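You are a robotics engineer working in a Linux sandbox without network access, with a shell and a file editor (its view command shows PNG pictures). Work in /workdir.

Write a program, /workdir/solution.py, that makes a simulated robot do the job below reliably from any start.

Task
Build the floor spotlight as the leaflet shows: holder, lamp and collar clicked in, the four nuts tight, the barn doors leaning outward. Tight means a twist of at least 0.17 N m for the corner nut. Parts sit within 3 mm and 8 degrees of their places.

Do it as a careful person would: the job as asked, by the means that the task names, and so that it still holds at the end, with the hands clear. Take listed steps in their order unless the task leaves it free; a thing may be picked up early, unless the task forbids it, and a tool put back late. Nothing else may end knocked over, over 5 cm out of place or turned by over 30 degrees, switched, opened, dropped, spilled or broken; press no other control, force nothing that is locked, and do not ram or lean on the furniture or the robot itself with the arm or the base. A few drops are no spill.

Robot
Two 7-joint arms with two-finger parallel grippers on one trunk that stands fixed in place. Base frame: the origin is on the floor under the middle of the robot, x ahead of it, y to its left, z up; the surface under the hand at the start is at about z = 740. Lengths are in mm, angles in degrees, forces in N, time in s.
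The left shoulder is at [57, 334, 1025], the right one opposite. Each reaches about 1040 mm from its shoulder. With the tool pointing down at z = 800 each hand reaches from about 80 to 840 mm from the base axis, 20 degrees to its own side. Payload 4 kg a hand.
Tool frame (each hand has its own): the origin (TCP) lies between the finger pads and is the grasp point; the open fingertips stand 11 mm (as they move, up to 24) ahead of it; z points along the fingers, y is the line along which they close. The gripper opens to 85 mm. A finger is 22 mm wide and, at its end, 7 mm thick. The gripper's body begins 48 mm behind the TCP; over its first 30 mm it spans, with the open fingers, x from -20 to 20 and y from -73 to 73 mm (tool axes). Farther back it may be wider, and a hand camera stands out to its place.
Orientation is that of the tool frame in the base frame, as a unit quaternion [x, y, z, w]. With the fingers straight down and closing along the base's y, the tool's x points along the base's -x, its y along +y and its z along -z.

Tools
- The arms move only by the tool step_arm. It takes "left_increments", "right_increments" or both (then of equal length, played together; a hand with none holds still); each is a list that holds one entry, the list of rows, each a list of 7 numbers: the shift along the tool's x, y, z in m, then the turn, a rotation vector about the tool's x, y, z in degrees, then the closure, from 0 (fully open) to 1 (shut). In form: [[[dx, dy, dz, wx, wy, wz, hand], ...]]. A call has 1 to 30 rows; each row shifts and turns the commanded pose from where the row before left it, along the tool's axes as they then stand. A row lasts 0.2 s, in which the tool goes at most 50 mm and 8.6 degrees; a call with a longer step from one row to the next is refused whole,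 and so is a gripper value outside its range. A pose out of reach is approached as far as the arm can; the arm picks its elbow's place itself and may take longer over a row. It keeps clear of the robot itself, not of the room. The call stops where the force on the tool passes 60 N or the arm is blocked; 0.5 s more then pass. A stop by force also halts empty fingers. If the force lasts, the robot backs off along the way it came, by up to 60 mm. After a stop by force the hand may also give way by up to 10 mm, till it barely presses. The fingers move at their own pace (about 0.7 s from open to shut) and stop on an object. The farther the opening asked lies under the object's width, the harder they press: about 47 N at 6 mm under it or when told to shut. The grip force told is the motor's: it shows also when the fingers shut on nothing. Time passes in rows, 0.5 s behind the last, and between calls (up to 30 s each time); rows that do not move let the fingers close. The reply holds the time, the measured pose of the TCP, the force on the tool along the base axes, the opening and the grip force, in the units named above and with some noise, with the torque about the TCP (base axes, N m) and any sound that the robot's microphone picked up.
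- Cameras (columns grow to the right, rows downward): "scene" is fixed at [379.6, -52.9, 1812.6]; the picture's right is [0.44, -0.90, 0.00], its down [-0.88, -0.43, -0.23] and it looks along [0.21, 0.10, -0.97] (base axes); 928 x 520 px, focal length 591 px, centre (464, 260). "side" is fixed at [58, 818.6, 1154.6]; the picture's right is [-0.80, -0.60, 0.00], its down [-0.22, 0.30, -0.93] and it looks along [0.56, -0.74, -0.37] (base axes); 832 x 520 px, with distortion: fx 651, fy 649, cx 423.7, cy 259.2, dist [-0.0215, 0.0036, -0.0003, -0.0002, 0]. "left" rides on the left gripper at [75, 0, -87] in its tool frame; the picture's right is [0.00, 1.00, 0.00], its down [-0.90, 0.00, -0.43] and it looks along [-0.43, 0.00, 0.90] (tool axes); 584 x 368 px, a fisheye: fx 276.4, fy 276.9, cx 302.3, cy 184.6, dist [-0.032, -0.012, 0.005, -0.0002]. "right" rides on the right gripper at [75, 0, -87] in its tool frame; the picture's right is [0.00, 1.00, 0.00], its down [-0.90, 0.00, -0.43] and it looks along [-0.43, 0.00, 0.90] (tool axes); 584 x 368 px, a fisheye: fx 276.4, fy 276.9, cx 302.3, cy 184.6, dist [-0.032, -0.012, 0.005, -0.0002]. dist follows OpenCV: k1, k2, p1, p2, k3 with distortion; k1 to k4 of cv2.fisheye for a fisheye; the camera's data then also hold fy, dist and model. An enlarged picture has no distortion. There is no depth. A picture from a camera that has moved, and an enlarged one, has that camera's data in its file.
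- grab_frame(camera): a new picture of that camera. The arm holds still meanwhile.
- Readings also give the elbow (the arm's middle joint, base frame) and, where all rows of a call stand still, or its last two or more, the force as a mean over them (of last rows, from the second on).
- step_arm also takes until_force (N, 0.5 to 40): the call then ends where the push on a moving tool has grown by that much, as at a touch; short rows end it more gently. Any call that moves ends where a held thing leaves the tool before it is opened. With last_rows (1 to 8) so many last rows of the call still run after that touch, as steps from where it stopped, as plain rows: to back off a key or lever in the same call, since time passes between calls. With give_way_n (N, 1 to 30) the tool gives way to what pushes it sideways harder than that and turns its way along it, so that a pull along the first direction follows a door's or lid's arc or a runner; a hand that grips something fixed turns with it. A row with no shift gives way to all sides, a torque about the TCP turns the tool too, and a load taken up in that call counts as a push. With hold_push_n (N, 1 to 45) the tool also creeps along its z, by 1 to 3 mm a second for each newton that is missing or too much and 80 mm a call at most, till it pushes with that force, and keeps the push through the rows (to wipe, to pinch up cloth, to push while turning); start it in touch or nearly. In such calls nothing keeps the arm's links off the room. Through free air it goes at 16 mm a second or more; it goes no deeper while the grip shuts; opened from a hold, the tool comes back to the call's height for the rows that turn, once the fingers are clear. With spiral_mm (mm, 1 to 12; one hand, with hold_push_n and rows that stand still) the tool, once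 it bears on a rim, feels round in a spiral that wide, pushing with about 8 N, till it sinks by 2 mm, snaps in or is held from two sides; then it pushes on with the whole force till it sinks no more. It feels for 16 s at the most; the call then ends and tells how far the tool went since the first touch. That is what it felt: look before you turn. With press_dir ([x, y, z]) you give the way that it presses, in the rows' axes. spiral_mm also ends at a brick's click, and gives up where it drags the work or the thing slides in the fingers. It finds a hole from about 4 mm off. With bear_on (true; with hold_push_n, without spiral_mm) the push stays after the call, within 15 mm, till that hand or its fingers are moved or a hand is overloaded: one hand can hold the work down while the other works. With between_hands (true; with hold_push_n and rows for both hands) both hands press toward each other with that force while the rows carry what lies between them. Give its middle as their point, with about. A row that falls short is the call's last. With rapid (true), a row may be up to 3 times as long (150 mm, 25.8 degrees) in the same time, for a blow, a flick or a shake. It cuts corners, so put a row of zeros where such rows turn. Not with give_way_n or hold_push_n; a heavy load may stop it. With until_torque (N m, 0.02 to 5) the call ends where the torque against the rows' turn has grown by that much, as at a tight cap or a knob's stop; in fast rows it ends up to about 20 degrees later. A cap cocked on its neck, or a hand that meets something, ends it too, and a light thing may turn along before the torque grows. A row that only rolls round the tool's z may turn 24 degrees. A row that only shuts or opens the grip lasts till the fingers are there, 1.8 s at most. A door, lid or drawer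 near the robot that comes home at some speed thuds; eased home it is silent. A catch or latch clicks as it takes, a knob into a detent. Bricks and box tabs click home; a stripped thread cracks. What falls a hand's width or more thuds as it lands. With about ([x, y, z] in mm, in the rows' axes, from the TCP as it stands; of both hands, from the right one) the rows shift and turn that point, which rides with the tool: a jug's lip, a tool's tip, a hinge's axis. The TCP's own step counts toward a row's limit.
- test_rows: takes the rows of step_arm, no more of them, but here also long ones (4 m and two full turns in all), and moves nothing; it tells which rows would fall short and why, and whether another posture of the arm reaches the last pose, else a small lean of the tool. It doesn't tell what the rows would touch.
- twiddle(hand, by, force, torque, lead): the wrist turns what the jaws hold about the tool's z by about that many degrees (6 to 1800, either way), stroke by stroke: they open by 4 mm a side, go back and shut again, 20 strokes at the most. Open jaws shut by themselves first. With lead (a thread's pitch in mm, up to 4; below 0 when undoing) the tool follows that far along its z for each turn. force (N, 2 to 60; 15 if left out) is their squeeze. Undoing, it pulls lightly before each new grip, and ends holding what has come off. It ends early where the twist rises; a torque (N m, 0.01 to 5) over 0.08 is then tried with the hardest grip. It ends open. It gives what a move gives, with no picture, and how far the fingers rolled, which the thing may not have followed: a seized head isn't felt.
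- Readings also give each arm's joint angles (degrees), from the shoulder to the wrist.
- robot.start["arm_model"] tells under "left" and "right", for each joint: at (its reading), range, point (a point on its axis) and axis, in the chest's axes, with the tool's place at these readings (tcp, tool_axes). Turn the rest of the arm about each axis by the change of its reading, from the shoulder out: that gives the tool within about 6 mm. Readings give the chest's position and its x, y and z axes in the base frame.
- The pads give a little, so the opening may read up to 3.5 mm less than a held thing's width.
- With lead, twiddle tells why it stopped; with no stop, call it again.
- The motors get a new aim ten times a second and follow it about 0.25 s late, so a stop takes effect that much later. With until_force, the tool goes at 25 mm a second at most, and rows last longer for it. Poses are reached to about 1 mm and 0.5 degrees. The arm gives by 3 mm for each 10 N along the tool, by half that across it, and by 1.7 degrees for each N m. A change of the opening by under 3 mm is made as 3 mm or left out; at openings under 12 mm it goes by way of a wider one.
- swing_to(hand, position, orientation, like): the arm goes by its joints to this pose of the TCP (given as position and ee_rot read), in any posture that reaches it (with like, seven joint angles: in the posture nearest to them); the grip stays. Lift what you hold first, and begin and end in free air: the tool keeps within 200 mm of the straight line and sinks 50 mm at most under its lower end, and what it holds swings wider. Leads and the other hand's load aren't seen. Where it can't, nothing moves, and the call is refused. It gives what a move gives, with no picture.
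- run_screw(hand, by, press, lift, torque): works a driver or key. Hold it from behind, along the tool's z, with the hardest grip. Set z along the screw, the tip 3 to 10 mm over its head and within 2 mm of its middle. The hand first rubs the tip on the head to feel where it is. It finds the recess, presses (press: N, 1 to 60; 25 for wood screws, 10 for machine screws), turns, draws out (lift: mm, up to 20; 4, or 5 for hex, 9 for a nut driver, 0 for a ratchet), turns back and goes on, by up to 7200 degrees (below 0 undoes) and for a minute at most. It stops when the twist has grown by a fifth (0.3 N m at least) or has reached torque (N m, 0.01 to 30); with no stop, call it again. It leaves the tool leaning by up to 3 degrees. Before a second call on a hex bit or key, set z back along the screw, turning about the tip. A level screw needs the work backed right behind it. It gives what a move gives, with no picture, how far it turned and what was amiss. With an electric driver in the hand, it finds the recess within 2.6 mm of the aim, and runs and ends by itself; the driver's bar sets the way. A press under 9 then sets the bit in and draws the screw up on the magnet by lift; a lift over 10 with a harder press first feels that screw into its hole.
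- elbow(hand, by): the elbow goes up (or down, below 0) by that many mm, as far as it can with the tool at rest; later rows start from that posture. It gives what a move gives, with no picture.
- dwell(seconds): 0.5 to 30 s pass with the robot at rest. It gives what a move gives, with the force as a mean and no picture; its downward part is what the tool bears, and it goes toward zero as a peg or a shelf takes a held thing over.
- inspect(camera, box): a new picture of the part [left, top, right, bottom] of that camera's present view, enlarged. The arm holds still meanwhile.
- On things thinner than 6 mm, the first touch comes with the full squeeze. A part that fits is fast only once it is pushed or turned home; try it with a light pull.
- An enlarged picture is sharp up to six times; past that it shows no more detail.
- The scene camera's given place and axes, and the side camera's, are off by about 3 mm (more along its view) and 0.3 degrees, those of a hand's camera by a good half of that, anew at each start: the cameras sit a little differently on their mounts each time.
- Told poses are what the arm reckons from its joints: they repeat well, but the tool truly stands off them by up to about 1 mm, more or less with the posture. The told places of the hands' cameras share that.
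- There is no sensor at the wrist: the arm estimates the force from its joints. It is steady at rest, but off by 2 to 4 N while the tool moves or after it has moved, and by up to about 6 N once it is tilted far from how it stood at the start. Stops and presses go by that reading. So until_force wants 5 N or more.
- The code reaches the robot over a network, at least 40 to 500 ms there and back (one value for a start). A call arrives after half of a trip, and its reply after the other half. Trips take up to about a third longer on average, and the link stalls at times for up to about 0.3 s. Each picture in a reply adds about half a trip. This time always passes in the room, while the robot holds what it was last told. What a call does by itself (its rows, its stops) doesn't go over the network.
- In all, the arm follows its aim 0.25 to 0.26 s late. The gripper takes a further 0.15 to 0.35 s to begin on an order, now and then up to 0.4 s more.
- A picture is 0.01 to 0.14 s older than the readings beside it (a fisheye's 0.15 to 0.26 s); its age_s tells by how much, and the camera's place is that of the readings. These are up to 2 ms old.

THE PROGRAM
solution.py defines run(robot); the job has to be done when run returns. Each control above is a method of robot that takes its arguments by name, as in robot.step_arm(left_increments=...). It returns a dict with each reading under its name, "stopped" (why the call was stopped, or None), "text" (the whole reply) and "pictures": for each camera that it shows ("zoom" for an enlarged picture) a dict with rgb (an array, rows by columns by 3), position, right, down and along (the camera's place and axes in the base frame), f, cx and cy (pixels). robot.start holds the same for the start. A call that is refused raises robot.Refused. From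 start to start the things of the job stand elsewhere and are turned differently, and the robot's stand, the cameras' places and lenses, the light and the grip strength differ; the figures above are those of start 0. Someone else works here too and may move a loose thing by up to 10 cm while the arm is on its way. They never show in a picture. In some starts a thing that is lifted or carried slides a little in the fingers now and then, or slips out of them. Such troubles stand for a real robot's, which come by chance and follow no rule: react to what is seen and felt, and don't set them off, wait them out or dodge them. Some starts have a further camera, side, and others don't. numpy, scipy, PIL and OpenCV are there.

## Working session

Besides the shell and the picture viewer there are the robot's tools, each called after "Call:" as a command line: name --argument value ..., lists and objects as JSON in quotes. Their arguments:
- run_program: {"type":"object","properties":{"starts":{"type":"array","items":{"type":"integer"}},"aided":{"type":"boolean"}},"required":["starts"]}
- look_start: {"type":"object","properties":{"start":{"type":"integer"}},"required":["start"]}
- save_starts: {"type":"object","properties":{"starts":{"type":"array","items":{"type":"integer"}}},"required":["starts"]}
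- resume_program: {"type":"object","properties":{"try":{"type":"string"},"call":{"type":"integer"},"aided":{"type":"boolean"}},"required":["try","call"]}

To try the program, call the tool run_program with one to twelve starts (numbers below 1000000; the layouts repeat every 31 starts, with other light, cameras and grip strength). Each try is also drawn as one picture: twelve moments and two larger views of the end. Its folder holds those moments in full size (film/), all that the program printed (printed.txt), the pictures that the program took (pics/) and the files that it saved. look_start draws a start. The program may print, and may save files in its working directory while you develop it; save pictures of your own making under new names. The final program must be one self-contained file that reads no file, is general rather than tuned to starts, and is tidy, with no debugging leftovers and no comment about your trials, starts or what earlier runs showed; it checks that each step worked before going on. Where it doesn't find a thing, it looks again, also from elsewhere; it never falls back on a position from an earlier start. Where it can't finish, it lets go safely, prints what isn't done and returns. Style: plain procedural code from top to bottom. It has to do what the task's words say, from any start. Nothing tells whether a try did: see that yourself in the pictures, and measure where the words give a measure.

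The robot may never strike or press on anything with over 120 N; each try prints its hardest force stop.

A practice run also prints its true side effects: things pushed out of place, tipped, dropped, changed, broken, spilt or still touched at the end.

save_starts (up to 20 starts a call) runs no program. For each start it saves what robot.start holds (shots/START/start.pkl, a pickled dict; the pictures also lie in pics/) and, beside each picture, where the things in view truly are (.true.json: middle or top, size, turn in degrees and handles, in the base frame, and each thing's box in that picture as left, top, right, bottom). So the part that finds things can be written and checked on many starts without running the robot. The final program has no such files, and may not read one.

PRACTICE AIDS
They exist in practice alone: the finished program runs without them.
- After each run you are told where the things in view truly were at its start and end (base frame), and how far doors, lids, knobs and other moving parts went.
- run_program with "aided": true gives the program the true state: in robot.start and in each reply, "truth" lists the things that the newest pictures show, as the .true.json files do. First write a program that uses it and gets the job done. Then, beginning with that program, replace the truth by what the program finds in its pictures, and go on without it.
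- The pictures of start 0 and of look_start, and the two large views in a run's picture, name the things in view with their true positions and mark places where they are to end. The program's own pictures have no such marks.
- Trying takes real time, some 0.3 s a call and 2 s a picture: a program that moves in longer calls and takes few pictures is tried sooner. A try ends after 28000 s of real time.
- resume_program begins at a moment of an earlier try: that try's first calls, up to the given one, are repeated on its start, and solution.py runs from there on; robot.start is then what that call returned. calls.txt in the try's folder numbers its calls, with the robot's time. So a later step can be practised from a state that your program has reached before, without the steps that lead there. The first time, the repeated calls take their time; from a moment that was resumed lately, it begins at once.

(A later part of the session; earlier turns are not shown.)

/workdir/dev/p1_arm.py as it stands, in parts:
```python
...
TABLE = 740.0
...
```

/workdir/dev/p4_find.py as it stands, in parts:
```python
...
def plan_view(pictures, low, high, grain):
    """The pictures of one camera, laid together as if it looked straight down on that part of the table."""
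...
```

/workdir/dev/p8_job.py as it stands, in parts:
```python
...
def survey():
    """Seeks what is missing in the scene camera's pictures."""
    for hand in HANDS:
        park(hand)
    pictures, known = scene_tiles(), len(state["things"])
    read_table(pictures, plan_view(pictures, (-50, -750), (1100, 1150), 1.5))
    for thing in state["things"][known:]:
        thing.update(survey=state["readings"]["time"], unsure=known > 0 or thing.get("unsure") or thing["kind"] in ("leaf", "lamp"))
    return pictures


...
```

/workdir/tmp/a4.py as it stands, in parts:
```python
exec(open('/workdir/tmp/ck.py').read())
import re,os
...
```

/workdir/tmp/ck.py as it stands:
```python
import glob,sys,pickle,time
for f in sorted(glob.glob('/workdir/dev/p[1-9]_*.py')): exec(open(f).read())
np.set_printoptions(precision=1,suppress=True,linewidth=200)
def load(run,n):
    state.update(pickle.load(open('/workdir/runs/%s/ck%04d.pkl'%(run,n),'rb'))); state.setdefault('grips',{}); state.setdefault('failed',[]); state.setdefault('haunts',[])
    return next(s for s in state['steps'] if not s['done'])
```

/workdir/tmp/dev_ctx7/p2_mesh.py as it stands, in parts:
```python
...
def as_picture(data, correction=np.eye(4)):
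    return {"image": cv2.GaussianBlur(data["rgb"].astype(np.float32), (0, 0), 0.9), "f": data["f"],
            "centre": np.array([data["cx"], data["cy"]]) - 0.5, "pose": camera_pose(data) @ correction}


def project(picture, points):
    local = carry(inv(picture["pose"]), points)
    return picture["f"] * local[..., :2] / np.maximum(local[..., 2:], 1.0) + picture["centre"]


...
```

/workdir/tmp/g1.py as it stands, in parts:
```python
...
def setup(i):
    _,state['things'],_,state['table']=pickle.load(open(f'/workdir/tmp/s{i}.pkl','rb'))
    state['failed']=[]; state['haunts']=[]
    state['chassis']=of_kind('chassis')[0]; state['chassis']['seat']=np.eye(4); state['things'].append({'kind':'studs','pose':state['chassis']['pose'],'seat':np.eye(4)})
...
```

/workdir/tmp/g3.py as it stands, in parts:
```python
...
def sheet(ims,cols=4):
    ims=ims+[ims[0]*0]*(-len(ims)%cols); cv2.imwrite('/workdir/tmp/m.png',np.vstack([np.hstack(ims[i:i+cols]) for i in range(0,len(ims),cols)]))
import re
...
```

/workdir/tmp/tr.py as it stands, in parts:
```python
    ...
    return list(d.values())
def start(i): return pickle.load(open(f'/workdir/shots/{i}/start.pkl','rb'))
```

Call:
run_program --starts '[5,9,16,20,22,23,24,1,4,10,21,3]' --aided true

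```text
start 5: the program ran to its end; ended at 926 s after 554 calls; force stops 0; side effects: none; picture: runs/031_start5/film.png
truly, at the start (base frame, mm): spotlight chassis middle [709.0, 21.0, 806.0], turned -82.0 degrees; reflector middle [777.0, 330.0, 755.0], turned -168.0 degrees; spill ring middle [1016.0, 340.0, 750.0], turned -137.0 degrees; louvred panel middle [584.0, 202.0, 786.0], turned -90.0 degrees; plain panel middle [626.0, 202.0, 786.0], turned -90.0 degrees; louvred panel middle [668.0, 201.0, 786.0], turned -90.0 degrees; plain panel middle [710.0, 201.0, 786.0], turned -90.0 degrees; lens mount middle [785.0, -265.0, 751.0], turned 106.0 degrees; stepped lens middle [677.0, -148.0, 749.0], turned 177.0 degrees; amber filter middle [585.0, -120.0, 752.0], turned 180.0 degrees; barn door leaf middle [599.0, 363.0, 752.0], turned 103.0 degrees; barn door leaf middle [532.0, 235.0, 747.0], turned 97.0 degrees; barn door leaf middle [755.0, 474.0, 744.0], turned 1.0 degrees; barn door leaf middle [708.0, 369.0, 743.0], turned -72.0 degrees; lamp holder middle [884.0, 141.0, 752.0], turned 9.0 degrees; lamp capsule middle [633.0, 438.0, 747.0], turned 155.0 degrees
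truly, at the end (base frame, mm): spotlight chassis middle [709.0, 21.0, 806.0], turned -82.0 degrees; reflector middle [777.0, 330.0, 755.0], turned -168.0 degrees; spill ring middle [1016.0, 340.0, 750.0], turned -137.0 degrees; louvred panel middle [584.0, 202.0, 786.0], turned -90.0 degrees; plain panel middle [626.0, 202.0, 786.0], turned -90.0 degrees; louvred panel middle [668.0, 201.0, 786.0], turned -90.0 degrees; plain panel middle [710.0, 201.0, 786.0], turned -90.0 degrees; lens mount middle [709.0, 22.0, 861.0], turned 99.0 degrees; stepped lens middle [677.0, -148.0, 749.0], turned 177.0 degrees; amber filter middle [585.0, -120.0, 752.0], turned 180.0 degrees; barn door leaf middle [664.0, 15.0, 901.0], turned 99.0 degrees; barn door leaf middle [754.0, 30.0, 901.0], turned -81.0 degrees; barn door leaf middle [702.0, 68.0, 901.0], turned 9.0 degrees; barn door leaf middle [716.0, -23.0, 901.0], turned -171.0 degrees; lamp holder middle [884.0, 141.0, 752.0], turned 9.0 degrees; lamp capsule middle [633.0, 438.0, 747.0], turned 155.0 degrees
leaf: the leaf is not where it was
The spotlight is built.
calls 554 sim 926 real 1025 cpu 107 steps 20

start 9: the program ran to its end; ended at 1147 s after 632 calls; force stops 0; side effects: none; picture: runs/031_start9/film.png
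truly, at the start (base frame, mm): spotlight chassis middle [572.0, 193.0, 806.0], turned 105.0 degrees; reflector middle [618.0, 589.0, 755.0], turned 7.0 degrees; spill ring middle [527.0, 584.0, 750.0], turned -51.0 degrees; louvred panel middle [427.0, 342.0, 786.0], turned -84.0 degrees; plain panel middle [469.0, 346.0, 786.0], turned -84.0 degrees; louvred panel middle [511.0, 350.0, 786.0], turned -84.0 degrees; plain panel middle [552.0, 354.0, 786.0], turned -84.0 degrees; lens mount middle [689.0, -35.0, 753.0], turned 147.0 degrees; stepped lens middle [386.0, 201.0, 749.0], turned 16.0 degrees; amber filter middle [458.0, -10.0, 752.0], turned 34.0 degrees; barn door leaf middle [399.0, 493.0, 755.0], turned -175.0 degrees; barn door leaf middle [431.0, 593.0, 744.0], turned 84.0 degrees; barn door leaf middle [329.0, 380.0, 744.0], turned 2.0 degrees; barn door leaf middle [470.0, 483.0, 759.0], turned -87.0 degrees; lamp holder middle [583.0, 445.0, 752.0], turned -60.0 degrees; lamp capsule middle [447.0, 244.0, 747.0], turned -149.0 degrees
truly, at the end (base frame, mm): spotlight chassis middle [572.0, 193.0, 806.0], turned 105.0 degrees; reflector middle [618.0, 589.0, 755.0], turned 7.0 degrees; spill ring middle [527.0, 584.0, 750.0], turned -51.0 degrees; louvred panel middle [427.0, 342.0, 786.0], turned -84.0 degrees; plain panel middle [469.0, 346.0, 786.0], turned -84.0 degrees; louvred panel middle [511.0, 350.0, 786.0], turned -84.0 degrees; plain panel middle [552.0, 354.0, 786.0], turned -84.0 degrees; lens mount middle [572.0, 192.0, 861.0], turned -165.0 degrees; stepped lens middle [386.0, 201.0, 749.0], turned 16.0 degrees; amber filter middle [458.0, -10.0, 752.0], turned 34.0 degrees; barn door leaf middle [585.0, 148.0, 901.0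], turned -164.0 degrees; barn door leaf middle [528.0, 179.0, 901.0], turned 106.0 degrees; barn door leaf middle [616.0, 205.0, 901.0], turned -74.0 degrees; barn door leaf middle [560.0, 236.0, 901.0], turned 16.0 degrees; lamp holder middle [583.0, 445.0, 752.0], turned -60.0 degrees; lamp capsule middle [447.0, 244.0, 747.0], turned -149.0 degrees
leaf: the leaf has slipped
leaf: the leaf is not where it was
leaf: the leaf could not be gripped
The spotlight is built.
calls 632 sim 1146 real 1326 cpu 199 steps 20

start 16: the program ran to its end; ended at 1305 s after 582 calls; force stops 1, the hardest at 60 N; side effects: sp door0 on the floor; sp door1 on the floor; sp door2 on the floor; sp door3 on the floor; picture: runs/031_start16/film.png
truly, at the start (base frame, mm): spotlight chassis middle [440.0, 472.0, 806.0], turned -51.0 degrees; reflector middle [210.0, 499.0, 755.0], turned -47.0 degrees; spill ring middle [149.0, 791.0, 750.0], turned -59.0 degrees; louvred panel middle [239.0, 547.0, 786.0], turned -51.0 degrees; plain panel middle [271.0, 574.0, 786.0], turned -51.0 degrees; louvred panel middle [304.0, 600.0, 786.0], turned -51.0 degrees; plain panel middle [337.0, 627.0, 786.0], turned -51.0 degrees; lens mount middle [802.0, 299.0, 747.0], turned 76.0 degrees; stepped lens middle [367.0, 333.0, 749.0], turned -108.0 degrees; amber filter middle [528.0, 350.0, 752.0], turned -54.0 degrees; barn door leaf middle [72.0, 709.0, 744.0], turned 54.0 degrees; barn door leaf middle [296.0, 459.0, 744.0], turned -47.0 degrees; barn door leaf middle [343.0, 901.0, 744.0], turned -103.0 degrees; barn door leaf middle [480.0, 628.0, 744.0], turned -6.0 degrees; lamp holder middle [300.0, 697.0, 752.0], turned -89.0 degrees; lamp capsule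 middle [381.0, 679.0, 747.0], turned 5.0 degrees
truly, at the end (base frame, mm): spotlight chassis middle [440.0, 472.0, 806.0], turned -51.0 degrees; reflector middle [210.0, 499.0, 755.0], turned -47.0 degrees; spill ring middle [149.0, 791.0, 750.0], turned -59.0 degrees; louvred panel middle [239.0, 547.0, 786.0], turned -51.0 degrees; plain panel middle [271.0, 574.0, 786.0], turned -51.0 degrees; louvred panel middle [304.0, 600.0, 786.0], turned -51.0 degrees; plain panel middle [337.0, 627.0, 786.0], turned -51.0 degrees; lens mount middle [440.0, 473.0, 861.0], turned 40.0 degrees; stepped lens middle [367.0, 333.0, 749.0], turned -108.0 degrees; amber filter middle [528.0, 350.0, 752.0], turned -54.0 degrees; barn door leaf middle [555.0, 124.0, 4.0], turned -29.0 degrees; barn door leaf middle [580.0, 657.0, 4.0], turned -133.0 degrees; barn door leaf middle [433.0, 128.0, 4.0], turned -165.0 degrees; barn door leaf middle [233.0, 300.0, 2.0], turned -102.0 degrees; lamp holder middle [300.0, 697.0, 752.0], turned -89.0 degrees; lamp capsule middle [381.0, 679.0, 747.0], turned 5.0 degrees
leaf: the leaf is not where it was
leaf: the leaf is not where it was
leaf: the leaf is not where it was
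leaf: the leaf is not where it was
leaf: the leaf is not where it was
leaf: the arm was stopped on its way
leaf: the leaf is not where it was
Not done: leaf, leaf, leaf, leaf
calls 582 sim 1305 real 1745 cpu 613 steps 16

start 20: the program ran to its end; ended at 1275 s after 717 calls; force stops 0; side effects: none; picture: runs/031_start20/film.png
truly, at the start (base frame, mm): spotlight chassis middle [615.0, -92.0, 806.0], turned 152.0 degrees; reflector middle [844.0, 291.0, 755.0], turned 70.0 degrees; spill ring middle [632.0, 408.0, 750.0], turned -25.0 degrees; louvred panel middle [468.0, 122.0, 786.0], turned -98.0 degrees; plain panel middle [510.0, 116.0, 786.0], turned -98.0 degrees; louvred panel middle [551.0, 110.0, 786.0], turned -98.0 degrees; plain panel middle [593.0, 104.0, 786.0], turned -98.0 degrees; lens mount middle [532.0, -302.0, 753.0], turned 162.0 degrees; stepped lens middle [412.0, -68.0, 749.0], turned 120.0 degrees; amber filter middle [383.0, -165.0, 752.0], turned 78.0 degrees; barn door leaf middle [530.0, 355.0, 744.0], turned 25.0 degrees; barn door leaf middle [457.0, 18.0, 744.0], turned -39.0 degrees; barn door leaf middle [670.0, 88.0, 749.0], turned 105.0 degrees; barn door leaf middle [603.0, 179.0, 745.0], turned 156.0 degrees; lamp holder middle [679.0, 313.0, 752.0], turned -19.0 degrees; lamp capsule middle [776.0, 108.0, 747.0], turned -14.0 degrees
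truly, at the end (base frame, mm): spotlight chassis middle [615.0, -92.0, 806.0], turned 152.0 degrees; reflector middle [844.0, 291.0, 755.0], turned 70.0 degrees; spill ring middle [632.0, 408.0, 750.0], turned -25.0 degrees; louvred panel middle [468.0, 122.0, 786.0], turned -98.0 degrees; plain panel middle [510.0, 116.0, 786.0], turned -98.0 degrees; louvred panel middle [551.0, 110.0, 786.0], turned -98.0 degrees; plain panel middle [593.0, 104.0, 786.0], turned -99.0 degrees; lens mount middle [615.0, -91.0, 861.0], turned 152.0 degrees; stepped lens middle [412.0, -68.0, 749.0], turned 120.0 degrees; amber filter middle [383.0, -165.0, 752.0], turned 78.0 degrees; barn door leaf middle [593.0, -131.0, 901.0], turned 152.0 degrees; barn door leaf middle [637.0, -50.0, 901.0], turned -28.0 degrees; barn door leaf middle [656.0, -113.0, 901.0], turned -118.0 degrees; barn door leaf middle [596.0, 173.0, 745.0], turned 164.0 degrees; lamp holder middle [679.0, 313.0, 752.0], turned -19.0 degrees; lamp capsule middle [776.0, 108.0, 747.0], turned -14.0 degrees
leaf: the leaf is not where it was
Not done: leaf
calls 717 sim 1274 real 1444 cpu 236 steps 19

start 22: the program ran to its end; ended at 678 s after 606 calls; force stops 0; side effects: none; picture: runs/031_start22/film.png
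truly, at the start (base frame, mm): spotlight chassis middle [663.0, -74.0, 806.0], turned -103.0 degrees; reflector middle [494.0, 180.0, 755.0], turned -56.0 degrees; spill ring middle [832.0, 268.0, 750.0], turned 87.0 degrees; louvred panel middle [576.0, 147.0, 786.0], turned -105.0 degrees; plain panel middle [616.0, 136.0, 786.0], turned -105.0 degrees; louvred panel middle [657.0, 125.0, 786.0], turned -105.0 degrees; plain panel middle [698.0, 115.0, 786.0], turned -105.0 degrees; lens mount middle [668.0, -267.0, 755.0], turned 128.0 degrees; stepped lens middle [472.0, -253.0, 749.0], turned -111.0 degrees; amber filter middle [787.0, -114.0, 752.0], turned 9.0 degrees; barn door leaf middle [777.0, 188.0, 744.0], turned -166.0 degrees; barn door leaf middle [710.0, 383.0, 744.0], turned 78.0 degrees; barn door leaf middle [817.0, 35.0, 744.0], turned 174.0 degrees; barn door leaf middle [641.0, 210.0, 751.0], turned 53.0 degrees; lamp holder middle [468.0, -37.0, 752.0], turned 175.0 degrees; lamp capsule middle [489.0, 7.0, 747.0], turned -137.0 degrees
truly, at the end (base frame, mm): spotlight chassis middle [663.0, -74.0, 806.0], turned -103.0 degrees; reflector middle [494.0, 180.0, 755.0], turned -56.0 degrees; spill ring middle [832.0, 268.0, 750.0], turned 87.0 degrees; louvred panel middle [576.0, 147.0, 786.0], turned -105.0 degrees; plain panel middle [616.0, 136.0, 786.0], turned -105.0 degrees; louvred panel middle [657.0, 125.0, 786.0], turned -105.0 degrees; plain panel middle [698.0, 115.0, 786.0], turned -105.0 degrees; lens mount middle [662.0, -74.0, 861.0], turned 167.0 degrees; stepped lens middle [472.0, -253.0, 749.0], turned -111.0 degrees; amber filter middle [662.0, -74.0, 880.0], turned -103.0 degrees; barn door leaf middle [777.0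, 188.0, 744.0], turned -166.0 degrees; barn door leaf middle [710.0, 383.0, 744.0], turned 78.0 degrees; barn door leaf middle [817.0, 35.0, 744.0], turned 174.0 degrees; barn door leaf middle [641.0, 210.0, 751.0], turned 53.0 degrees; lamp holder middle [468.0, -37.0, 752.0], turned 175.0 degrees; lamp capsule middle [489.0, 7.0, 747.0], turned -137.0 degrees
filter: the filter is not in its seat
filter: there is no way to take a filter to its seat
filter: the filter is not where it was
filter: no filter is to be seen
filter: no filter is to be seen
Not done: filter, leaf, leaf, leaf, leaf
calls 606 sim 678 real 689 cpu 62 steps 15

start 23: the program ran to its end; ended at 1599 s after 865 calls; force stops 0; side effects: none; picture: runs/031_start23/film.png
truly, at the start (base frame, mm): spotlight chassis middle [564.0, -5.0, 806.0], turned 58.0 degrees; reflector middle [865.0, 213.0, 755.0], turned 111.0 degrees; spill ring middle [549.0, 461.0, 750.0], turned -179.0 degrees; louvred panel middle [522.0, 166.0, 786.0], turned -98.0 degrees; plain panel middle [565.0, 164.0, 786.0], turned -98.0 degrees; louvred panel middle [607.0, 158.0, 786.0], turned -98.0 degrees; plain panel middle [648.0, 152.0, 786.0], turned -98.0 degrees; lens mount middle [692.0, -212.0, 754.0], turned 91.0 degrees; stepped lens middle [514.0, -465.0, 749.0], turned 65.0 degrees; amber filter middle [734.0, -99.0, 752.0], turned -168.0 degrees; barn door leaf middle [443.0, 61.0, 744.0], turned 79.0 degrees; barn door leaf middle [539.0, 234.0, 753.0], turned 161.0 degrees; barn door leaf middle [844.0, 387.0, 744.0], turned 150.0 degrees; barn door leaf middle [746.0, 86.0, 744.0], turned 91.0 degrees; lamp holder middle [454.0, 154.0, 752.0], turned 65.0 degrees; lamp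 capsule middle [717.0, 166.0, 748.0], turned 155.0 degrees
truly, at the end (base frame, mm): spotlight chassis middle [564.0, -5.0, 806.0], turned 58.0 degrees; reflector middle [865.0, 213.0, 755.0], turned 111.0 degrees; spill ring middle [549.0, 461.0, 750.0], turned -179.0 degrees; louvred panel middle [522.0, 163.0, 786.0], turned -98.0 degrees; plain panel middle [565.0, 164.0, 786.0], turned -98.0 degrees; louvred panel middle [607.0, 158.0, 786.0], turned -98.0 degrees; plain panel middle [648.0, 152.0, 786.0], turned -98.0 degrees; lens mount middle [565.0, -5.0, 861.0], turned 58.0 degrees; stepped lens middle [514.0, -465.0, 749.0], turned 65.0 degrees; amber filter middle [734.0, -99.0, 752.0], turned -168.0 degrees; barn door leaf middle [526.0, 20.0, 901.0], turned 57.0 degrees; barn door leaf middle [556.0, 231.0, 742.0], turned 172.0 degrees; barn door leaf middle [603.0, -30.0, 901.0], turned -123.0 degrees; barn door leaf middle [540.0, -43.0, 901.0], turned 147.0 degrees; lamp holder middle [454.0, 154.0, 752.0], turned 65.0 degrees; lamp capsule middle [717.0, 166.0, 748.0], turned 155.0 degrees
leaf: the leaf is not where it was
leaf: the leaf is not where it was
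leaf: the leaf is not where it was
leaf: the leaf is not where it was
leaf: no leaf is to be seen
calls 865 sim 1598 real 1781 cpu 375 steps 19

start 24: the program ran to its end; ended at 776 s after 521 calls; force stops 0; side effects: none; picture: runs/031_start24/film.png
truly, at the start (base frame, mm): spotlight chassis middle [669.0, -45.0, 806.0], turned -100.0 degrees; reflector middle [559.0, 335.0, 755.0], turned 162.0 degrees; spill ring middle [755.0, 260.0, 750.0], turned -96.0 degrees; louvred panel middle [572.0, 130.0, 786.0], turned -99.0 degrees; plain panel middle [613.0, 124.0, 786.0], turned -99.0 degrees; louvred panel middle [655.0, 117.0, 786.0], turned -99.0 degrees; plain panel middle [696.0, 111.0, 786.0], turned -99.0 degrees; lens mount middle [687.0, -267.0, 755.0], turned -22.0 degrees; stepped lens middle [506.0, -23.0, 749.0], turned 93.0 degrees; amber filter middle [547.0, -484.0, 752.0], turned -100.0 degrees; barn door leaf middle [663.0, 294.0, 744.0], turned -139.0 degrees; barn door leaf middle [810.0, -44.0, 744.0], turned 16.0 degrees; barn door leaf middle [944.0, 257.0, 744.0], turned 175.0 degrees; barn door leaf middle [837.0, 366.0, 744.0], turned -72.0 degrees; lamp holder middle [735.0, 372.0, 752.0], turned -50.0 degrees; lamp capsule middle [511.0, 54.0, 747.0], turned 99.0 degrees
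truly, at the end (base frame, mm): spotlight chassis middle [669.0, -45.0, 806.0], turned -100.0 degrees; reflector middle [559.0, 335.0, 755.0], turned 162.0 degrees; spill ring middle [755.0, 260.0, 750.0], turned -96.0 degrees; louvred panel middle [572.0, 130.0, 786.0], turned -99.0 degrees; plain panel middle [613.0, 124.0, 786.0], turned -99.0 degrees; louvred panel middle [655.0, 117.0, 786.0], turned -99.0 degrees; plain panel middle [696.0, 111.0, 786.0], turned -99.0 degrees; lens mount middle [670.0, -46.0, 861.0], turned 80.0 degrees; stepped lens middle [506.0, -23.0, 749.0], turned 93.0 degrees; amber filter middle [547.0, -484.0, 752.0], turned -100.0 degrees; barn door leaf middle [662.0, -92.0, 901.0], turned 170.0 degrees; barn door leaf middle [678.0, -1.0, 901.0], turned -10.0 degrees; barn door leaf middle [624.0, -38.0, 901.0], turned 80.0 degrees; barn door leaf middle [715.0, -55.0, 901.0], turned -100.0 degrees; lamp holder middle [735.0, 372.0, 752.0], turned -50.0 degrees; lamp capsule middle [511.0, 54.0, 747.0], turned 99.0 degrees
The spotlight is built.
calls 521 sim 776 real 894 cpu 64 steps 20

start 1: the program ran to its end; ended at 1380 s after 893 calls; force stops 0; side effects: none; picture: runs/031_start1/film.png
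truly, at the start (base frame, mm): spotlight chassis middle [539.0, -51.0, 806.0], turned -112.0 degrees; reflector middle [709.0, 243.0, 755.0], turned 104.0 degrees; spill ring middle [868.0, 90.0, 750.0], turned 41.0 degrees; louvred panel middle [527.0, 113.0, 786.0], turned -103.0 degrees; plain panel middle [568.0, 103.0, 786.0], turned -103.0 degrees; louvred panel middle [609.0, 93.0, 786.0], turned -103.0 degrees; plain panel middle [650.0, 84.0, 786.0], turned -103.0 degrees; lens mount middle [637.0, -296.0, 755.0], turned -104.0 degrees; stepped lens middle [673.0, -421.0, 749.0], turned -148.0 degrees; amber filter middle [512.0, -380.0, 752.0], turned 143.0 degrees; barn door leaf middle [551.0, 340.0, 744.0], turned -140.0 degrees; barn door leaf middle [753.0, 380.0, 744.0], turned 49.0 degrees; barn door leaf middle [842.0, 239.0, 744.0], turned 171.0 degrees; barn door leaf middle [727.0, 44.0, 742.0], turned 27.0 degrees; lamp holder middle [677.0, -64.0, 752.0], turned 13.0 degrees; lamp capsule middle [532.0, 182.0, 747.0], turned -75.0 degrees
truly, at the end (base frame, mm): spotlight chassis middle [539.0, -51.0, 806.0], turned -112.0 degrees; reflector middle [709.0, 243.0, 755.0], turned 104.0 degrees; spill ring middle [868.0, 90.0, 750.0], turned 41.0 degrees; louvred panel middle [527.0, 113.0, 786.0], turned -103.0 degrees; plain panel middle [568.0, 103.0, 786.0], turned -103.0 degrees; louvred panel middle [609.0, 93.0, 786.0], turned -103.0 degrees; plain panel middle [650.0, 84.0, 786.0], turned -103.0 degrees; lens mount middle [540.0, -51.0, 861.0], turned 158.0 degrees; stepped lens middle [673.0, -421.0, 749.0], turned -148.0 degrees; amber filter middle [512.0, -380.0, 752.0], turned 143.0 degrees; barn door leaf middle [582.0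, -69.0, 901.0], turned -111.0 degrees; barn door leaf middle [557.0, -9.0, 901.0], turned -21.0 degrees; barn door leaf middle [523.0, -94.0, 901.0], turned 159.0 degrees; barn door leaf middle [497.0, -34.0, 901.0], turned 69.0 degrees; lamp holder middle [677.0, -64.0, 752.0], turned 13.0 degrees; lamp capsule middle [532.0, 182.0, 747.0], turned -75.0 degrees
leaf: the leaf is not where it was
leaf: the leaf is not where it was
leaf: the leaf is not where it was
leaf: the leaf is not where it was
leaf: no leaf is to be seen
The spotlight is built.
calls 893 sim 1380 real 1703 cpu 356 steps 20

start 4: the program ran to its end; ended at 1148 s after 634 calls; force stops 0; side effects: none; picture: runs/031_start4/film.png
truly, at the start (base frame, mm): spotlight chassis middle [537.0, 259.0, 806.0], turned -59.0 degrees; reflector middle [500.0, 590.0, 755.0], turned -54.0 degrees; spill ring middle [457.0, 680.0, 750.0], turned 133.0 degrees; louvred panel middle [402.0, 390.0, 786.0], turned -75.0 degrees; plain panel middle [443.0, 400.0, 786.0], turned -75.0 degrees; louvred panel middle [483.0, 411.0, 786.0], turned -75.0 degrees; plain panel middle [524.0, 422.0, 786.0], turned -75.0 degrees; lens mount middle [565.0, 43.0, 747.0], turned -153.0 degrees; stepped lens middle [593.0, -159.0, 749.0], turned 165.0 degrees; amber filter middle [602.0, -70.0, 752.0], turned -166.0 degrees; barn door leaf middle [359.0, 332.0, 744.0], turned -131.0 degrees; barn door leaf middle [330.0, 613.0, 744.0], turned -145.0 degrees; barn door leaf middle [664.0, 561.0, 744.0], turned -3.0 degrees; barn door leaf middle [559.0, 485.0, 744.0], turned 176.0 degrees; lamp holder middle [350.0, 422.0, 752.0], turned -58.0 degrees; lamp capsule middle [675.0, 298.0, 747.0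], turned -114.0 degrees
truly, at the end (base frame, mm): spotlight chassis middle [537.0, 259.0, 806.0], turned -59.0 degrees; reflector middle [500.0, 590.0, 755.0], turned -54.0 degrees; spill ring middle [457.0, 680.0, 750.0], turned 133.0 degrees; louvred panel middle [402.0, 390.0, 786.0], turned -75.0 degrees; plain panel middle [443.0, 400.0, 786.0], turned -75.0 degrees; louvred panel middle [483.0, 411.0, 786.0], turned -75.0 degrees; plain panel middle [524.0, 422.0, 786.0], turned -75.0 degrees; lens mount middle [537.0, 258.0, 861.0], turned -149.0 degrees; stepped lens middle [593.0, -159.0, 749.0], turned 165.0 degrees; amber filter middle [602.0, -70.0, 752.0], turned -166.0 degrees; barn door leaf middle [560.0, 218.0, 901.0], turned -149.0 degrees; barn door leaf middle [513.0, 297.0, 901.0], turned 31.0 degrees; barn door leaf middle [577.0, 281.0, 901.0], turned -59.0 degrees; barn door leaf middle [498.0, 235.0, 901.0], turned 121.0 degrees; lamp holder middle [350.0, 422.0, 752.0], turned -58.0 degrees; lamp capsule middle [675.0, 298.0, 747.0], turned -114.0 degrees
leaf: the leaf is not where it was
The spotlight is built.
calls 634 sim 1148 real 1208 cpu 100 steps 20

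start 10: the program ran to its end; ended at 840 s after 497 calls; force stops 0; side effects: none; picture: runs/031_start10/film.png
truly, at the start (base frame, mm): spotlight chassis middle [611.0, 157.0, 806.0], turned -177.0 degrees; reflector middle [834.0, 411.0, 755.0], turned 22.0 degrees; spill ring middle [422.0, 350.0, 750.0], turned -116.0 degrees; louvred panel middle [489.0, 316.0, 786.0], turned -87.0 degrees; plain panel middle [531.0, 318.0, 786.0], turned -87.0 degrees; louvred panel middle [573.0, 320.0, 786.0], turned -87.0 degrees; plain panel middle [615.0, 323.0, 786.0], turned -87.0 degrees; lens mount middle [745.0, -64.0, 754.0], turned 29.0 degrees; stepped lens middle [794.0, -266.0, 749.0], turned -123.0 degrees; amber filter middle [555.0, -223.0, 752.0], turned 141.0 degrees; barn door leaf middle [666.0, 336.0, 746.0], turned 85.0 degrees; barn door leaf middle [757.0, 583.0, 744.0], turned 1.0 degrees; barn door leaf middle [432.0, 217.0, 744.0], turned -54.0 degrees; barn door leaf middle [549.0, 608.0, 744.0], turned 2.0 degrees; lamp holder middle [738.0, 512.0, 752.0], turned -56.0 degrees; lamp capsule middle [794.0, 267.0, 747.0], turned -172.0 degrees
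truly, at the end (base frame, mm): spotlight chassis middle [611.0, 157.0, 806.0], turned -177.0 degrees; reflector middle [834.0, 411.0, 755.0], turned 22.0 degrees; spill ring middle [422.0, 350.0, 750.0], turned -116.0 degrees; louvred panel middle [489.0, 316.0, 786.0], turned -87.0 degrees; plain panel middle [531.0, 318.0, 786.0], turned -87.0 degrees; louvred panel middle [573.0, 320.0, 786.0], turned -87.0 degrees; plain panel middle [615.0, 323.0, 786.0], turned -87.0 degrees; lens mount middle [612.0, 158.0, 861.0], turned 93.0 degrees; stepped lens middle [794.0, -266.0, 749.0], turned -123.0 degrees; amber filter middle [555.0, -223.0, 752.0], turned 141.0 degrees; barn door leaf middle [566.0, 156.0, 901.0], turned 93.0 degrees; barn door leaf middle [609.0, 204.0, 901.0], turned 3.0 degrees; barn door leaf middle [657.0, 161.0, 901.0], turned -87.0 degrees; barn door leaf middle [614.0, 112.0, 901.0], turned -177.0 degrees; lamp holder middle [738.0, 512.0, 752.0], turned -56.0 degrees; lamp capsule middle [794.0, 267.0, 747.0], turned -172.0 degrees
The spotlight is built.
calls 497 sim 840 real 905 cpu 55 steps 20

start 21: the program ran to its end; ended at 665 s after 466 calls; force stops 0; side effects: none; picture: runs/031_start21/film.png
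truly, at the start (base frame, mm): spotlight chassis middle [698.0, -89.0, 806.0], turned 179.0 degrees; reflector middle [634.0, 402.0, 755.0], turned -145.0 degrees; spill ring middle [672.0, 219.0, 750.0], turned 92.0 degrees; louvred panel middle [501.0, 95.0, 786.0], turned -92.0 degrees; plain panel middle [542.0, 93.0, 786.0], turned -92.0 degrees; louvred panel middle [584.0, 91.0, 786.0], turned -92.0 degrees; plain panel middle [626.0, 89.0, 786.0], turned -92.0 degrees; lens mount middle [724.0, -313.0, 753.0], turned 71.0 degrees; stepped lens middle [435.0, -280.0, 749.0], turned -25.0 degrees; amber filter middle [552.0, -125.0, 752.0], turned -171.0 degrees; barn door leaf middle [444.0, 119.0, 744.0], turned -8.0 degrees; barn door leaf middle [780.0, 130.0, 751.0], turned -155.0 degrees; barn door leaf middle [515.0, -16.0, 744.0], turned 81.0 degrees; barn door leaf middle [525.0, 336.0, 744.0], turned 81.0 degrees; lamp holder middle [877.0, 308.0, 752.0], turned 71.0 degrees; lamp capsule middle [817.0, 222.0, 747.0], turned -153.0 degrees
truly, at the end (base frame, mm): spotlight chassis middle [698.0, -89.0, 806.0], turned 179.0 degrees; reflector middle [634.0, 402.0, 755.0], turned -145.0 degrees; spill ring middle [672.0, 219.0, 750.0], turned 92.0 degrees; louvred panel middle [501.0, 95.0, 786.0], turned -92.0 degrees; plain panel middle [542.0, 93.0, 786.0], turned -92.0 degrees; louvred panel middle [584.0, 91.0, 786.0], turned -92.0 degrees; plain panel middle [626.0, 89.0, 786.0], turned -92.0 degrees; lens mount middle [697.0, -90.0, 861.0], turned 89.0 degrees; stepped lens middle [435.0, -280.0, 749.0], turned -25.0 degrees; amber filter middle [552.0, -125.0, 752.0], turned -171.0 degrees; barn door leaf middle [699.0, -44.0, 901.0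], turned -1.0 degrees; barn door leaf middle [652.0, -88.0, 901.0], turned 89.0 degrees; barn door leaf middle [743.0, -90.0, 901.0], turned -91.0 degrees; barn door leaf middle [697.0, -136.0, 901.0], turned 179.0 degrees; lamp holder middle [877.0, 308.0, 752.0], turned 71.0 degrees; lamp capsule middle [817.0, 222.0, 747.0], turned -153.0 degrees
The spotlight is built.
calls 466 sim 665 real 775 cpu 61 steps 20

start 3: the program ran to its end; ended at 1069 s after 729 calls; force stops 0; side effects: none; picture: runs/031_start3/film.png
truly, at the start (base frame, mm): spotlight chassis middle [520.0, 362.0, 806.0], turned -50.0 degrees; reflector middle [571.0, 571.0, 755.0], turned 69.0 degrees; spill ring middle [460.0, 754.0, 750.0], turned 172.0 degrees; louvred panel middle [371.0, 544.0, 786.0], turned -59.0 degrees; plain panel middle [407.0, 565.0, 786.0], turned -59.0 degrees; louvred panel middle [443.0, 587.0, 786.0], turned -59.0 degrees; plain panel middle [480.0, 608.0, 786.0], turned -59.0 degrees; lens mount middle [765.0, 341.0, 755.0], turned 36.0 degrees; stepped lens middle [684.0, 67.0, 749.0], turned 102.0 degrees; amber filter middle [708.0, 195.0, 752.0], turned -13.0 degrees; barn door leaf middle [431.0, 479.0, 744.0], turned 26.0 degrees; barn door leaf middle [287.0, 570.0, 744.0], turned -42.0 degrees; barn door leaf middle [559.0, 796.0, 744.0], turned -30.0 degrees; barn door leaf middle [328.0, 796.0, 744.0], turned -18.0 degrees; lamp holder middle [577.0, 892.0, 752.0], turned 127.0 degrees; lamp capsule middle [394.0, 660.0, 752.0], turned -66.0 degrees
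truly, at the end (base frame, mm): spotlight chassis middle [520.0, 362.0, 806.0], turned -50.0 degrees; reflector middle [571.0, 571.0, 755.0], turned 69.0 degrees; spill ring middle [460.0, 754.0, 750.0], turned 172.0 degrees; louvred panel middle [371.0, 544.0, 786.0], turned -59.0 degrees; plain panel middle [407.0, 565.0, 786.0], turned -59.0 degrees; louvred panel middle [443.0, 587.0, 786.0], turned -59.0 degrees; plain panel middle [480.0, 608.0, 786.0], turned -59.0 degrees; lens mount middle [521.0, 362.0, 861.0], turned 130.0 degrees; stepped lens middle [684.0, 67.0, 749.0], turned 102.0 degrees; amber filter middle [708.0, 195.0, 752.0], turned -13.0 degrees; barn door leaf middle [485.0, 333.0, 901.0], turned 130.0 degrees; barn door leaf middle [316.0, 589.0, 744.0], turned -49.0 degrees; barn door leaf middle [555.0, 392.0, 901.0], turned -50.0 degrees; barn door leaf middle [492.0, 398.0, 901.0], turned 40.0 degrees; lamp holder middle [577.0, 892.0, 752.0], turned 127.0 degrees; lamp capsule middle [394.0, 660.0, 752.0], turned -66.0 degrees
Not done: leaf
calls 729 sim 1069 real 1185 cpu 160 steps 19
```

```bash
cd /workdir && cat dev/lg.sh; awk '/STEP 16/{f=1} f' runs/031_start16/log.txt | grep -v "line \|truth off" | cut -c1-190 | head -60
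```

```text
#!/bin/bash
# lg.sh run from-call to-call [width]: log excerpt without line records
awk -v a=$2 -v b=$3 '{ if (match($0,/#[0-9]+/)) n=substr($0,RSTART+1,RLENGTH-1)+0; if (n>=a && n<=b) print }' /workdir/runs/$1/log.txt | grep -v "${5:-^     line}" | sed -e 's/  */ /g' -e "s/'//g" | cut -c1-${4:-190}
STEP 16 leaf #117
  > make_sure #117 t183 real281
  > study #117 t183 real281
   travel left [289.6 891.4 922.0] ways 1 lack 0 err [-0.5 0.5 0.3] [-0.1 -0.1 0.3] q [-72  41   7  72 -24  62  25] 4s
   travel left [367.6 852.8 922.0] ways 1 lack 0 err [1.6 -1.2 -0.1] [0.1 0.1 -0.1] q [-38  42  25  73  -1  60  -8] 3s
STEP 16 leaf #127
  > make_sure #127 t194 real294
  > study #127 t194 real294
   travel left [303.0 511.0 922.0] ways 1 lack 0 err [0.3 -0.0 0.1] [-0.1 -0.1 0.2] q [-43  18   6 113 -13  64  26] 3s
   travel left [344.4 434.4 922.0] ways 1 lack 0 err [1.2 0.1 0.2] [0.0 -0.2 0.1] q [  1  18  14 113   7  63 -19] 2s
STEP 16 leaf #136
  > make_sure #136 t207 real316
  > study #136 t207 real316
   travel left [430.4 645.7 922.0] ways 2 lack 0 err [0.4 -0.9 -0.1] [0.1 0.0 -0.2] q [-40  27  16  99 -30  54  37] 4s
   elbow left [3.0, 29.5, 34.2, 99.0, -0.7, 48.2, -9.6]
   travel left [480.7 574.7 922.0] ways 1 lack 0 err [-0.1 0.3 0.4] [0.1 0.1 -0.1] q [  3  30  34  99  -1  48 -10] 3s
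STEP 16 leaf #146
  plan 12.9 first:left lean8 w30 gap25 gc1.1 down:left lean8 w30 gap25 gc1.1  12.7s
   travel left [377.9 892.9 864.2] ways 2 lack 0 err [-1.0 -0.5 -0.2] [0.1 -0.1 0.1] q [-53  58  12  48  -3  78  74] 4s
  > refine #149 t246 real361
   locate leaf 0.83 at [342.1 900.9 743.9] moved [-0.3 -0.1 0.2] [0.0 -0.2 0.1] o0151_024.jpg 0.1s
STEP 16 leaf #151
  plan 9.9 first:left lean8 w30 gap25 gc1.1 down:left lean8 w30 gap25 gc1.1  4.9s
  > pick_up #151 t247 real367
   travel left [367.8 894.9 795.2] ways 1 lack 0 err [-0.2 -0.2 -0.2] [0.1 0.1 0.0] q [-53  61  12  53  -3  69  74] 2s
   locate leaf 0.80 at [341.7 900.8 744.0] moved [-0.4 -0.0 0.1] [0.0 -0.0 0.1] o0156_025.jpg 0.0s
   #158 t258 step_arm {'until_force': 8} [363.4 895.8 764.9] F [-0.7 0.7 -0.7] w 38.4 
   shut left 29.9 F [-1.5 1.2 2.8]
   locate leaf 0.71 at [341.9 900.7 783.1] moved [-0.3 0.0 0.3] [0.5 0.4 0.2] o0162_026.jpg 0.0s
STEP 16 leaf #162
  plan 9.7 first:left lean180 w30 gap0 gc1.1 down:left lean7 w30 gap25 gc1.1  1.5s
  > set_down #162 t263 real382
   travel left [400.0 133.2 809.2] ways 11 lack 0 err [0.7 0.2 0.3] [0.0 0.1 -0.0] q [ 29  34  -7 111  16  41  42] 10s
   #166 t276 step_arm {'until_force': 6} [400.1 133.1 764.8] F [-1.3 1.3 -0.4] w 29.9 stopped in row 10 (left hand): the force on the tool changed by as much as was asked; the commanded pose
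   #167 t278 step_arm {} [400.2 133.3 764.7] F [-1.1 1.4 -1.6] w 38.8 heard: thud
STEP 16 leaf #168
  > make_sure #168 t279 real399
  > study #168 t279 real399
   travel left [392.9 208.0 922.0] ways 1 lack 0 err [0.6 0.3 0.1] [-0.1 -0.1 -0.2] q [ -2  13  -8 120 -22  44  38] 4s
   travel left [353.1 130.5 922.0] ways 1 lack 0 err [0.9 -0.5 0.1] [0.0 0.1 0.1] q [ 57  13  11 121  21  44 -36] 3s
  !! make_sure the leaf is not where it was
  > recover #177 t289 real424
STEP 16 leaf #178
  > study #178 t304 real433
   travel left [429.9 213.5 1002.0] ways 1 lack 0 err [0.5 -0.2 0.9] [-0.0 0.1 0.1] q [  8  16   2  97 -14  72  26] 2s
   travel left [370.1 97.3 1002.0] ways 1 lack 0 err [-0.0 -0.7 -0.5] [0.2 -0.2 -0.2] q [ 44  17  -5  97  15  72 -26] 2s
STEP 16 leaf #187
  plan 13.1 first:left lean0 w30 gap12 gc1.3 down:left lean0 w30 gap25 gc1.3  3.2s
   travel left [482.7 652.5 866.8] ways 2 lack 0 err [-1.5 0.5 0.0] [0.1 0.4 0.2] q [-22  41  26  84 -19  59 -32] 6s
  > refine #190 t349 real495
   locate leaf 0.86 at [480.6 628.2 744.1] moved [0.1 0.3 0.4] [0.1 0.0 -0.1] o0192_027.jpg 0.1s
STEP 16 leaf #192
  plan 10.1 first:left lean0 w30 gap12 gc1.3 down:left lean0 w30 gap25 gc1.3  2.7s
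  > pick_up #192 t350 real499
   travel left [483.1 652.9 797.2] ways 1 lack 0 err [-0.7 0.6 0.3] [-0.2 0.0 0.3] q [-24  47  23  88 -22  50 -29] 2s
   locate leaf 0.61 at [480.4 627.9 744.1] moved [-0.2 -0.2 -0.0] [-0.1 0.0 0.1] o0197_028.jpg 0.0s
   #199 t360 step_arm {'until_force': 8} [483.6 652.9 767.1] F [-0.3 0.4 -0.2] w 38.4 
   shut left 29.9 F [-0.4 0.4 0.0]
   locate leaf 0.81 at [480.8 628.0 784.5] moved [0.2 -0.1 -0.6] [0.3 -0.1 -0.6] o0203_029.jpg 0.0s
STEP 16 leaf #203
```

```bash
cd /workdir && grep -h "test_rows\|swing_to\|elbow\|REFUSED" runs/031_start*/log.txt | cut -c1-330 | head -30; grep -c "test_rows" runs/031_start*/log.txt
```

```text
   elbow right [-0.9, 53.4, -17.4, 70.7, 23.8, 62.7, 54.3]
   elbow left [27.8, 53.5, 26.1, 54.2, -4.9, 57.2, -8.5]
   elbow left [-16.0, 26.9, -31.6, 100.1, -47.4, 43.2, 97.2]
   elbow left [-14.7, 47.9, -9.0, 115.3, -91.3, 72.2, 118.0]
   elbow left [-41.6, 19.7, 38.0, 103.2, -13.7, 61.6, 14.5]
   elbow right [60.9, 51.6, 25.2, 55.9, 17.7, 83.1, -61.1]
   elbow left [-21.7, 68.6, -15.8, 53.0, -52.9, 103.9, 79.0]
   elbow right [4.9, 80.7, -24.5, 21.7, -24.5, 80.4, 95.1]
   elbow right [34.7, 30.9, -18.3, 85.6, 25.9, 32.8, 107.6]
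   elbow left [-23.3, 61.7, -16.6, 71.3, -51.9, 96.6, 87.9]
   elbow right [-41.9, 19.7, 37.6, 103.1, -13.4, 61.9, 14.4]
   elbow left [49.3, 61.4, 19.8, 53.7, 24.3, 23.9, -42.3]
   elbow right [19.6, 45.4, 13.7, 89.6, 83.6, 17.7, -100.3]
   elbow right [-30.4, 47.0, -18.6, 89.1, 96.7, -14.7, -77.2]
   elbow right [-46.3, 31.3, -6.3, 75.9, -14.2, 67.7, 20.7]
   elbow right [-32.5, 52.2, -8.3, 59.5, -27.4, 36.0, 36.2]
   elbow left [-21.0, 68.4, -1.2, 87.3, -81.0, 91.9, 32.1]
   elbow left [-60.6, 17.5, 12.3, 102.3, -4.0, 60.7, 4.1]
   elbow left [-5.1, 42.0, -23.5, 70.3, -35.7, 75.7, 102.6]
   elbow left [-4.0, 59.9, -1.3, 75.5, -69.2, 94.6, 93.0]
   elbow left [-40.2, 20.1, 40.4, 103.3, -14.9, 61.9, 16.1]
   elbow left [-40.0, 54.2, -17.6, 96.1, -64.3, 77.5, 100.6]
   elbow left [23.9, 24.7, -32.1, 90.6, 31.7, 47.4, 91.6]
   elbow left [-9.1, 64.2, -7.0, 34.1, -39.0, 102.9, 80.5]
   elbow right [-4.7, 34.4, -29.6, 113.6, 61.5, -29.8, -68.2]
   elbow right [-8.1, 20.1, -20.0, 96.2, -22.8, 52.8, 21.0]
   elbow left [-33.5, 67.2, -3.2, 57.2, -60.1, 108.1, 86.0]
   elbow left [-44.3, 19.0, 34.3, 103.3, -12.2, 61.1, 13.1]
   elbow right [-9.5, 57.0, -9.4, 78.6, -49.6, 82.2, 96.8]
   elbow right [-50.6, 18.2, 25.3, 102.6, -8.6, 61.0, 9.0]
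runs/031_start1/log.txt:0
runs/031_start10/log.txt:0
runs/031_start16/log.txt:0
runs/031_start20/log.txt:0
runs/031_start21/log.txt:0
runs/031_start22/log.txt:0
runs/031_start23/log.txt:0
runs/031_start24/log.txt:0
runs/031_start3/log.txt:0
runs/031_start4/log.txt:0
runs/031_start5/log.txt:0
runs/031_start9/log.txt:0
```

```bash
cd /workdir && export OMP_NUM_THREADS=1 OPENBLAS_NUM_THREADS=1; cat > tmp/t1.py <<'EOF'
exec(open('/workdir/tmp/ck.py').read())
ims=[]
for i in range(31):
    st=pickle.load(open(f'/workdir/shots/{i}/start.pkl','rb')); p=as_picture(st['pictures']['scene'])
    table=pickle.load(open(f'/workdir/tmp/s{i}.pkl','rb'))[3]
    v=plan_view([p],(-50,-750),(1100,1150),1.5); im=np.uint8(v['image'][...,::-1].clip(0,255)).copy()
    cv2.polylines(im,[np.int32(project(v,np.c_[table,np.full(len(table),TABLE)]))],True,(0,0,255),5)
    im=cv2.resize(np.rot90(im).copy(),(316,192),interpolation=cv2.INTER_AREA); cv2.putText(im,str(i),(3,16),0,.6,(0,255,0),2); ims.append(im)
ims+=[ims[0]*0]*4
cv2.imwrite('/workdir/tmp/m.png',np.vstack([np.hstack(ims[i:i+5]) for i in range(0,35,5)]))
EOF
python3 tmp/t1.py
```

```text
(no output)
```

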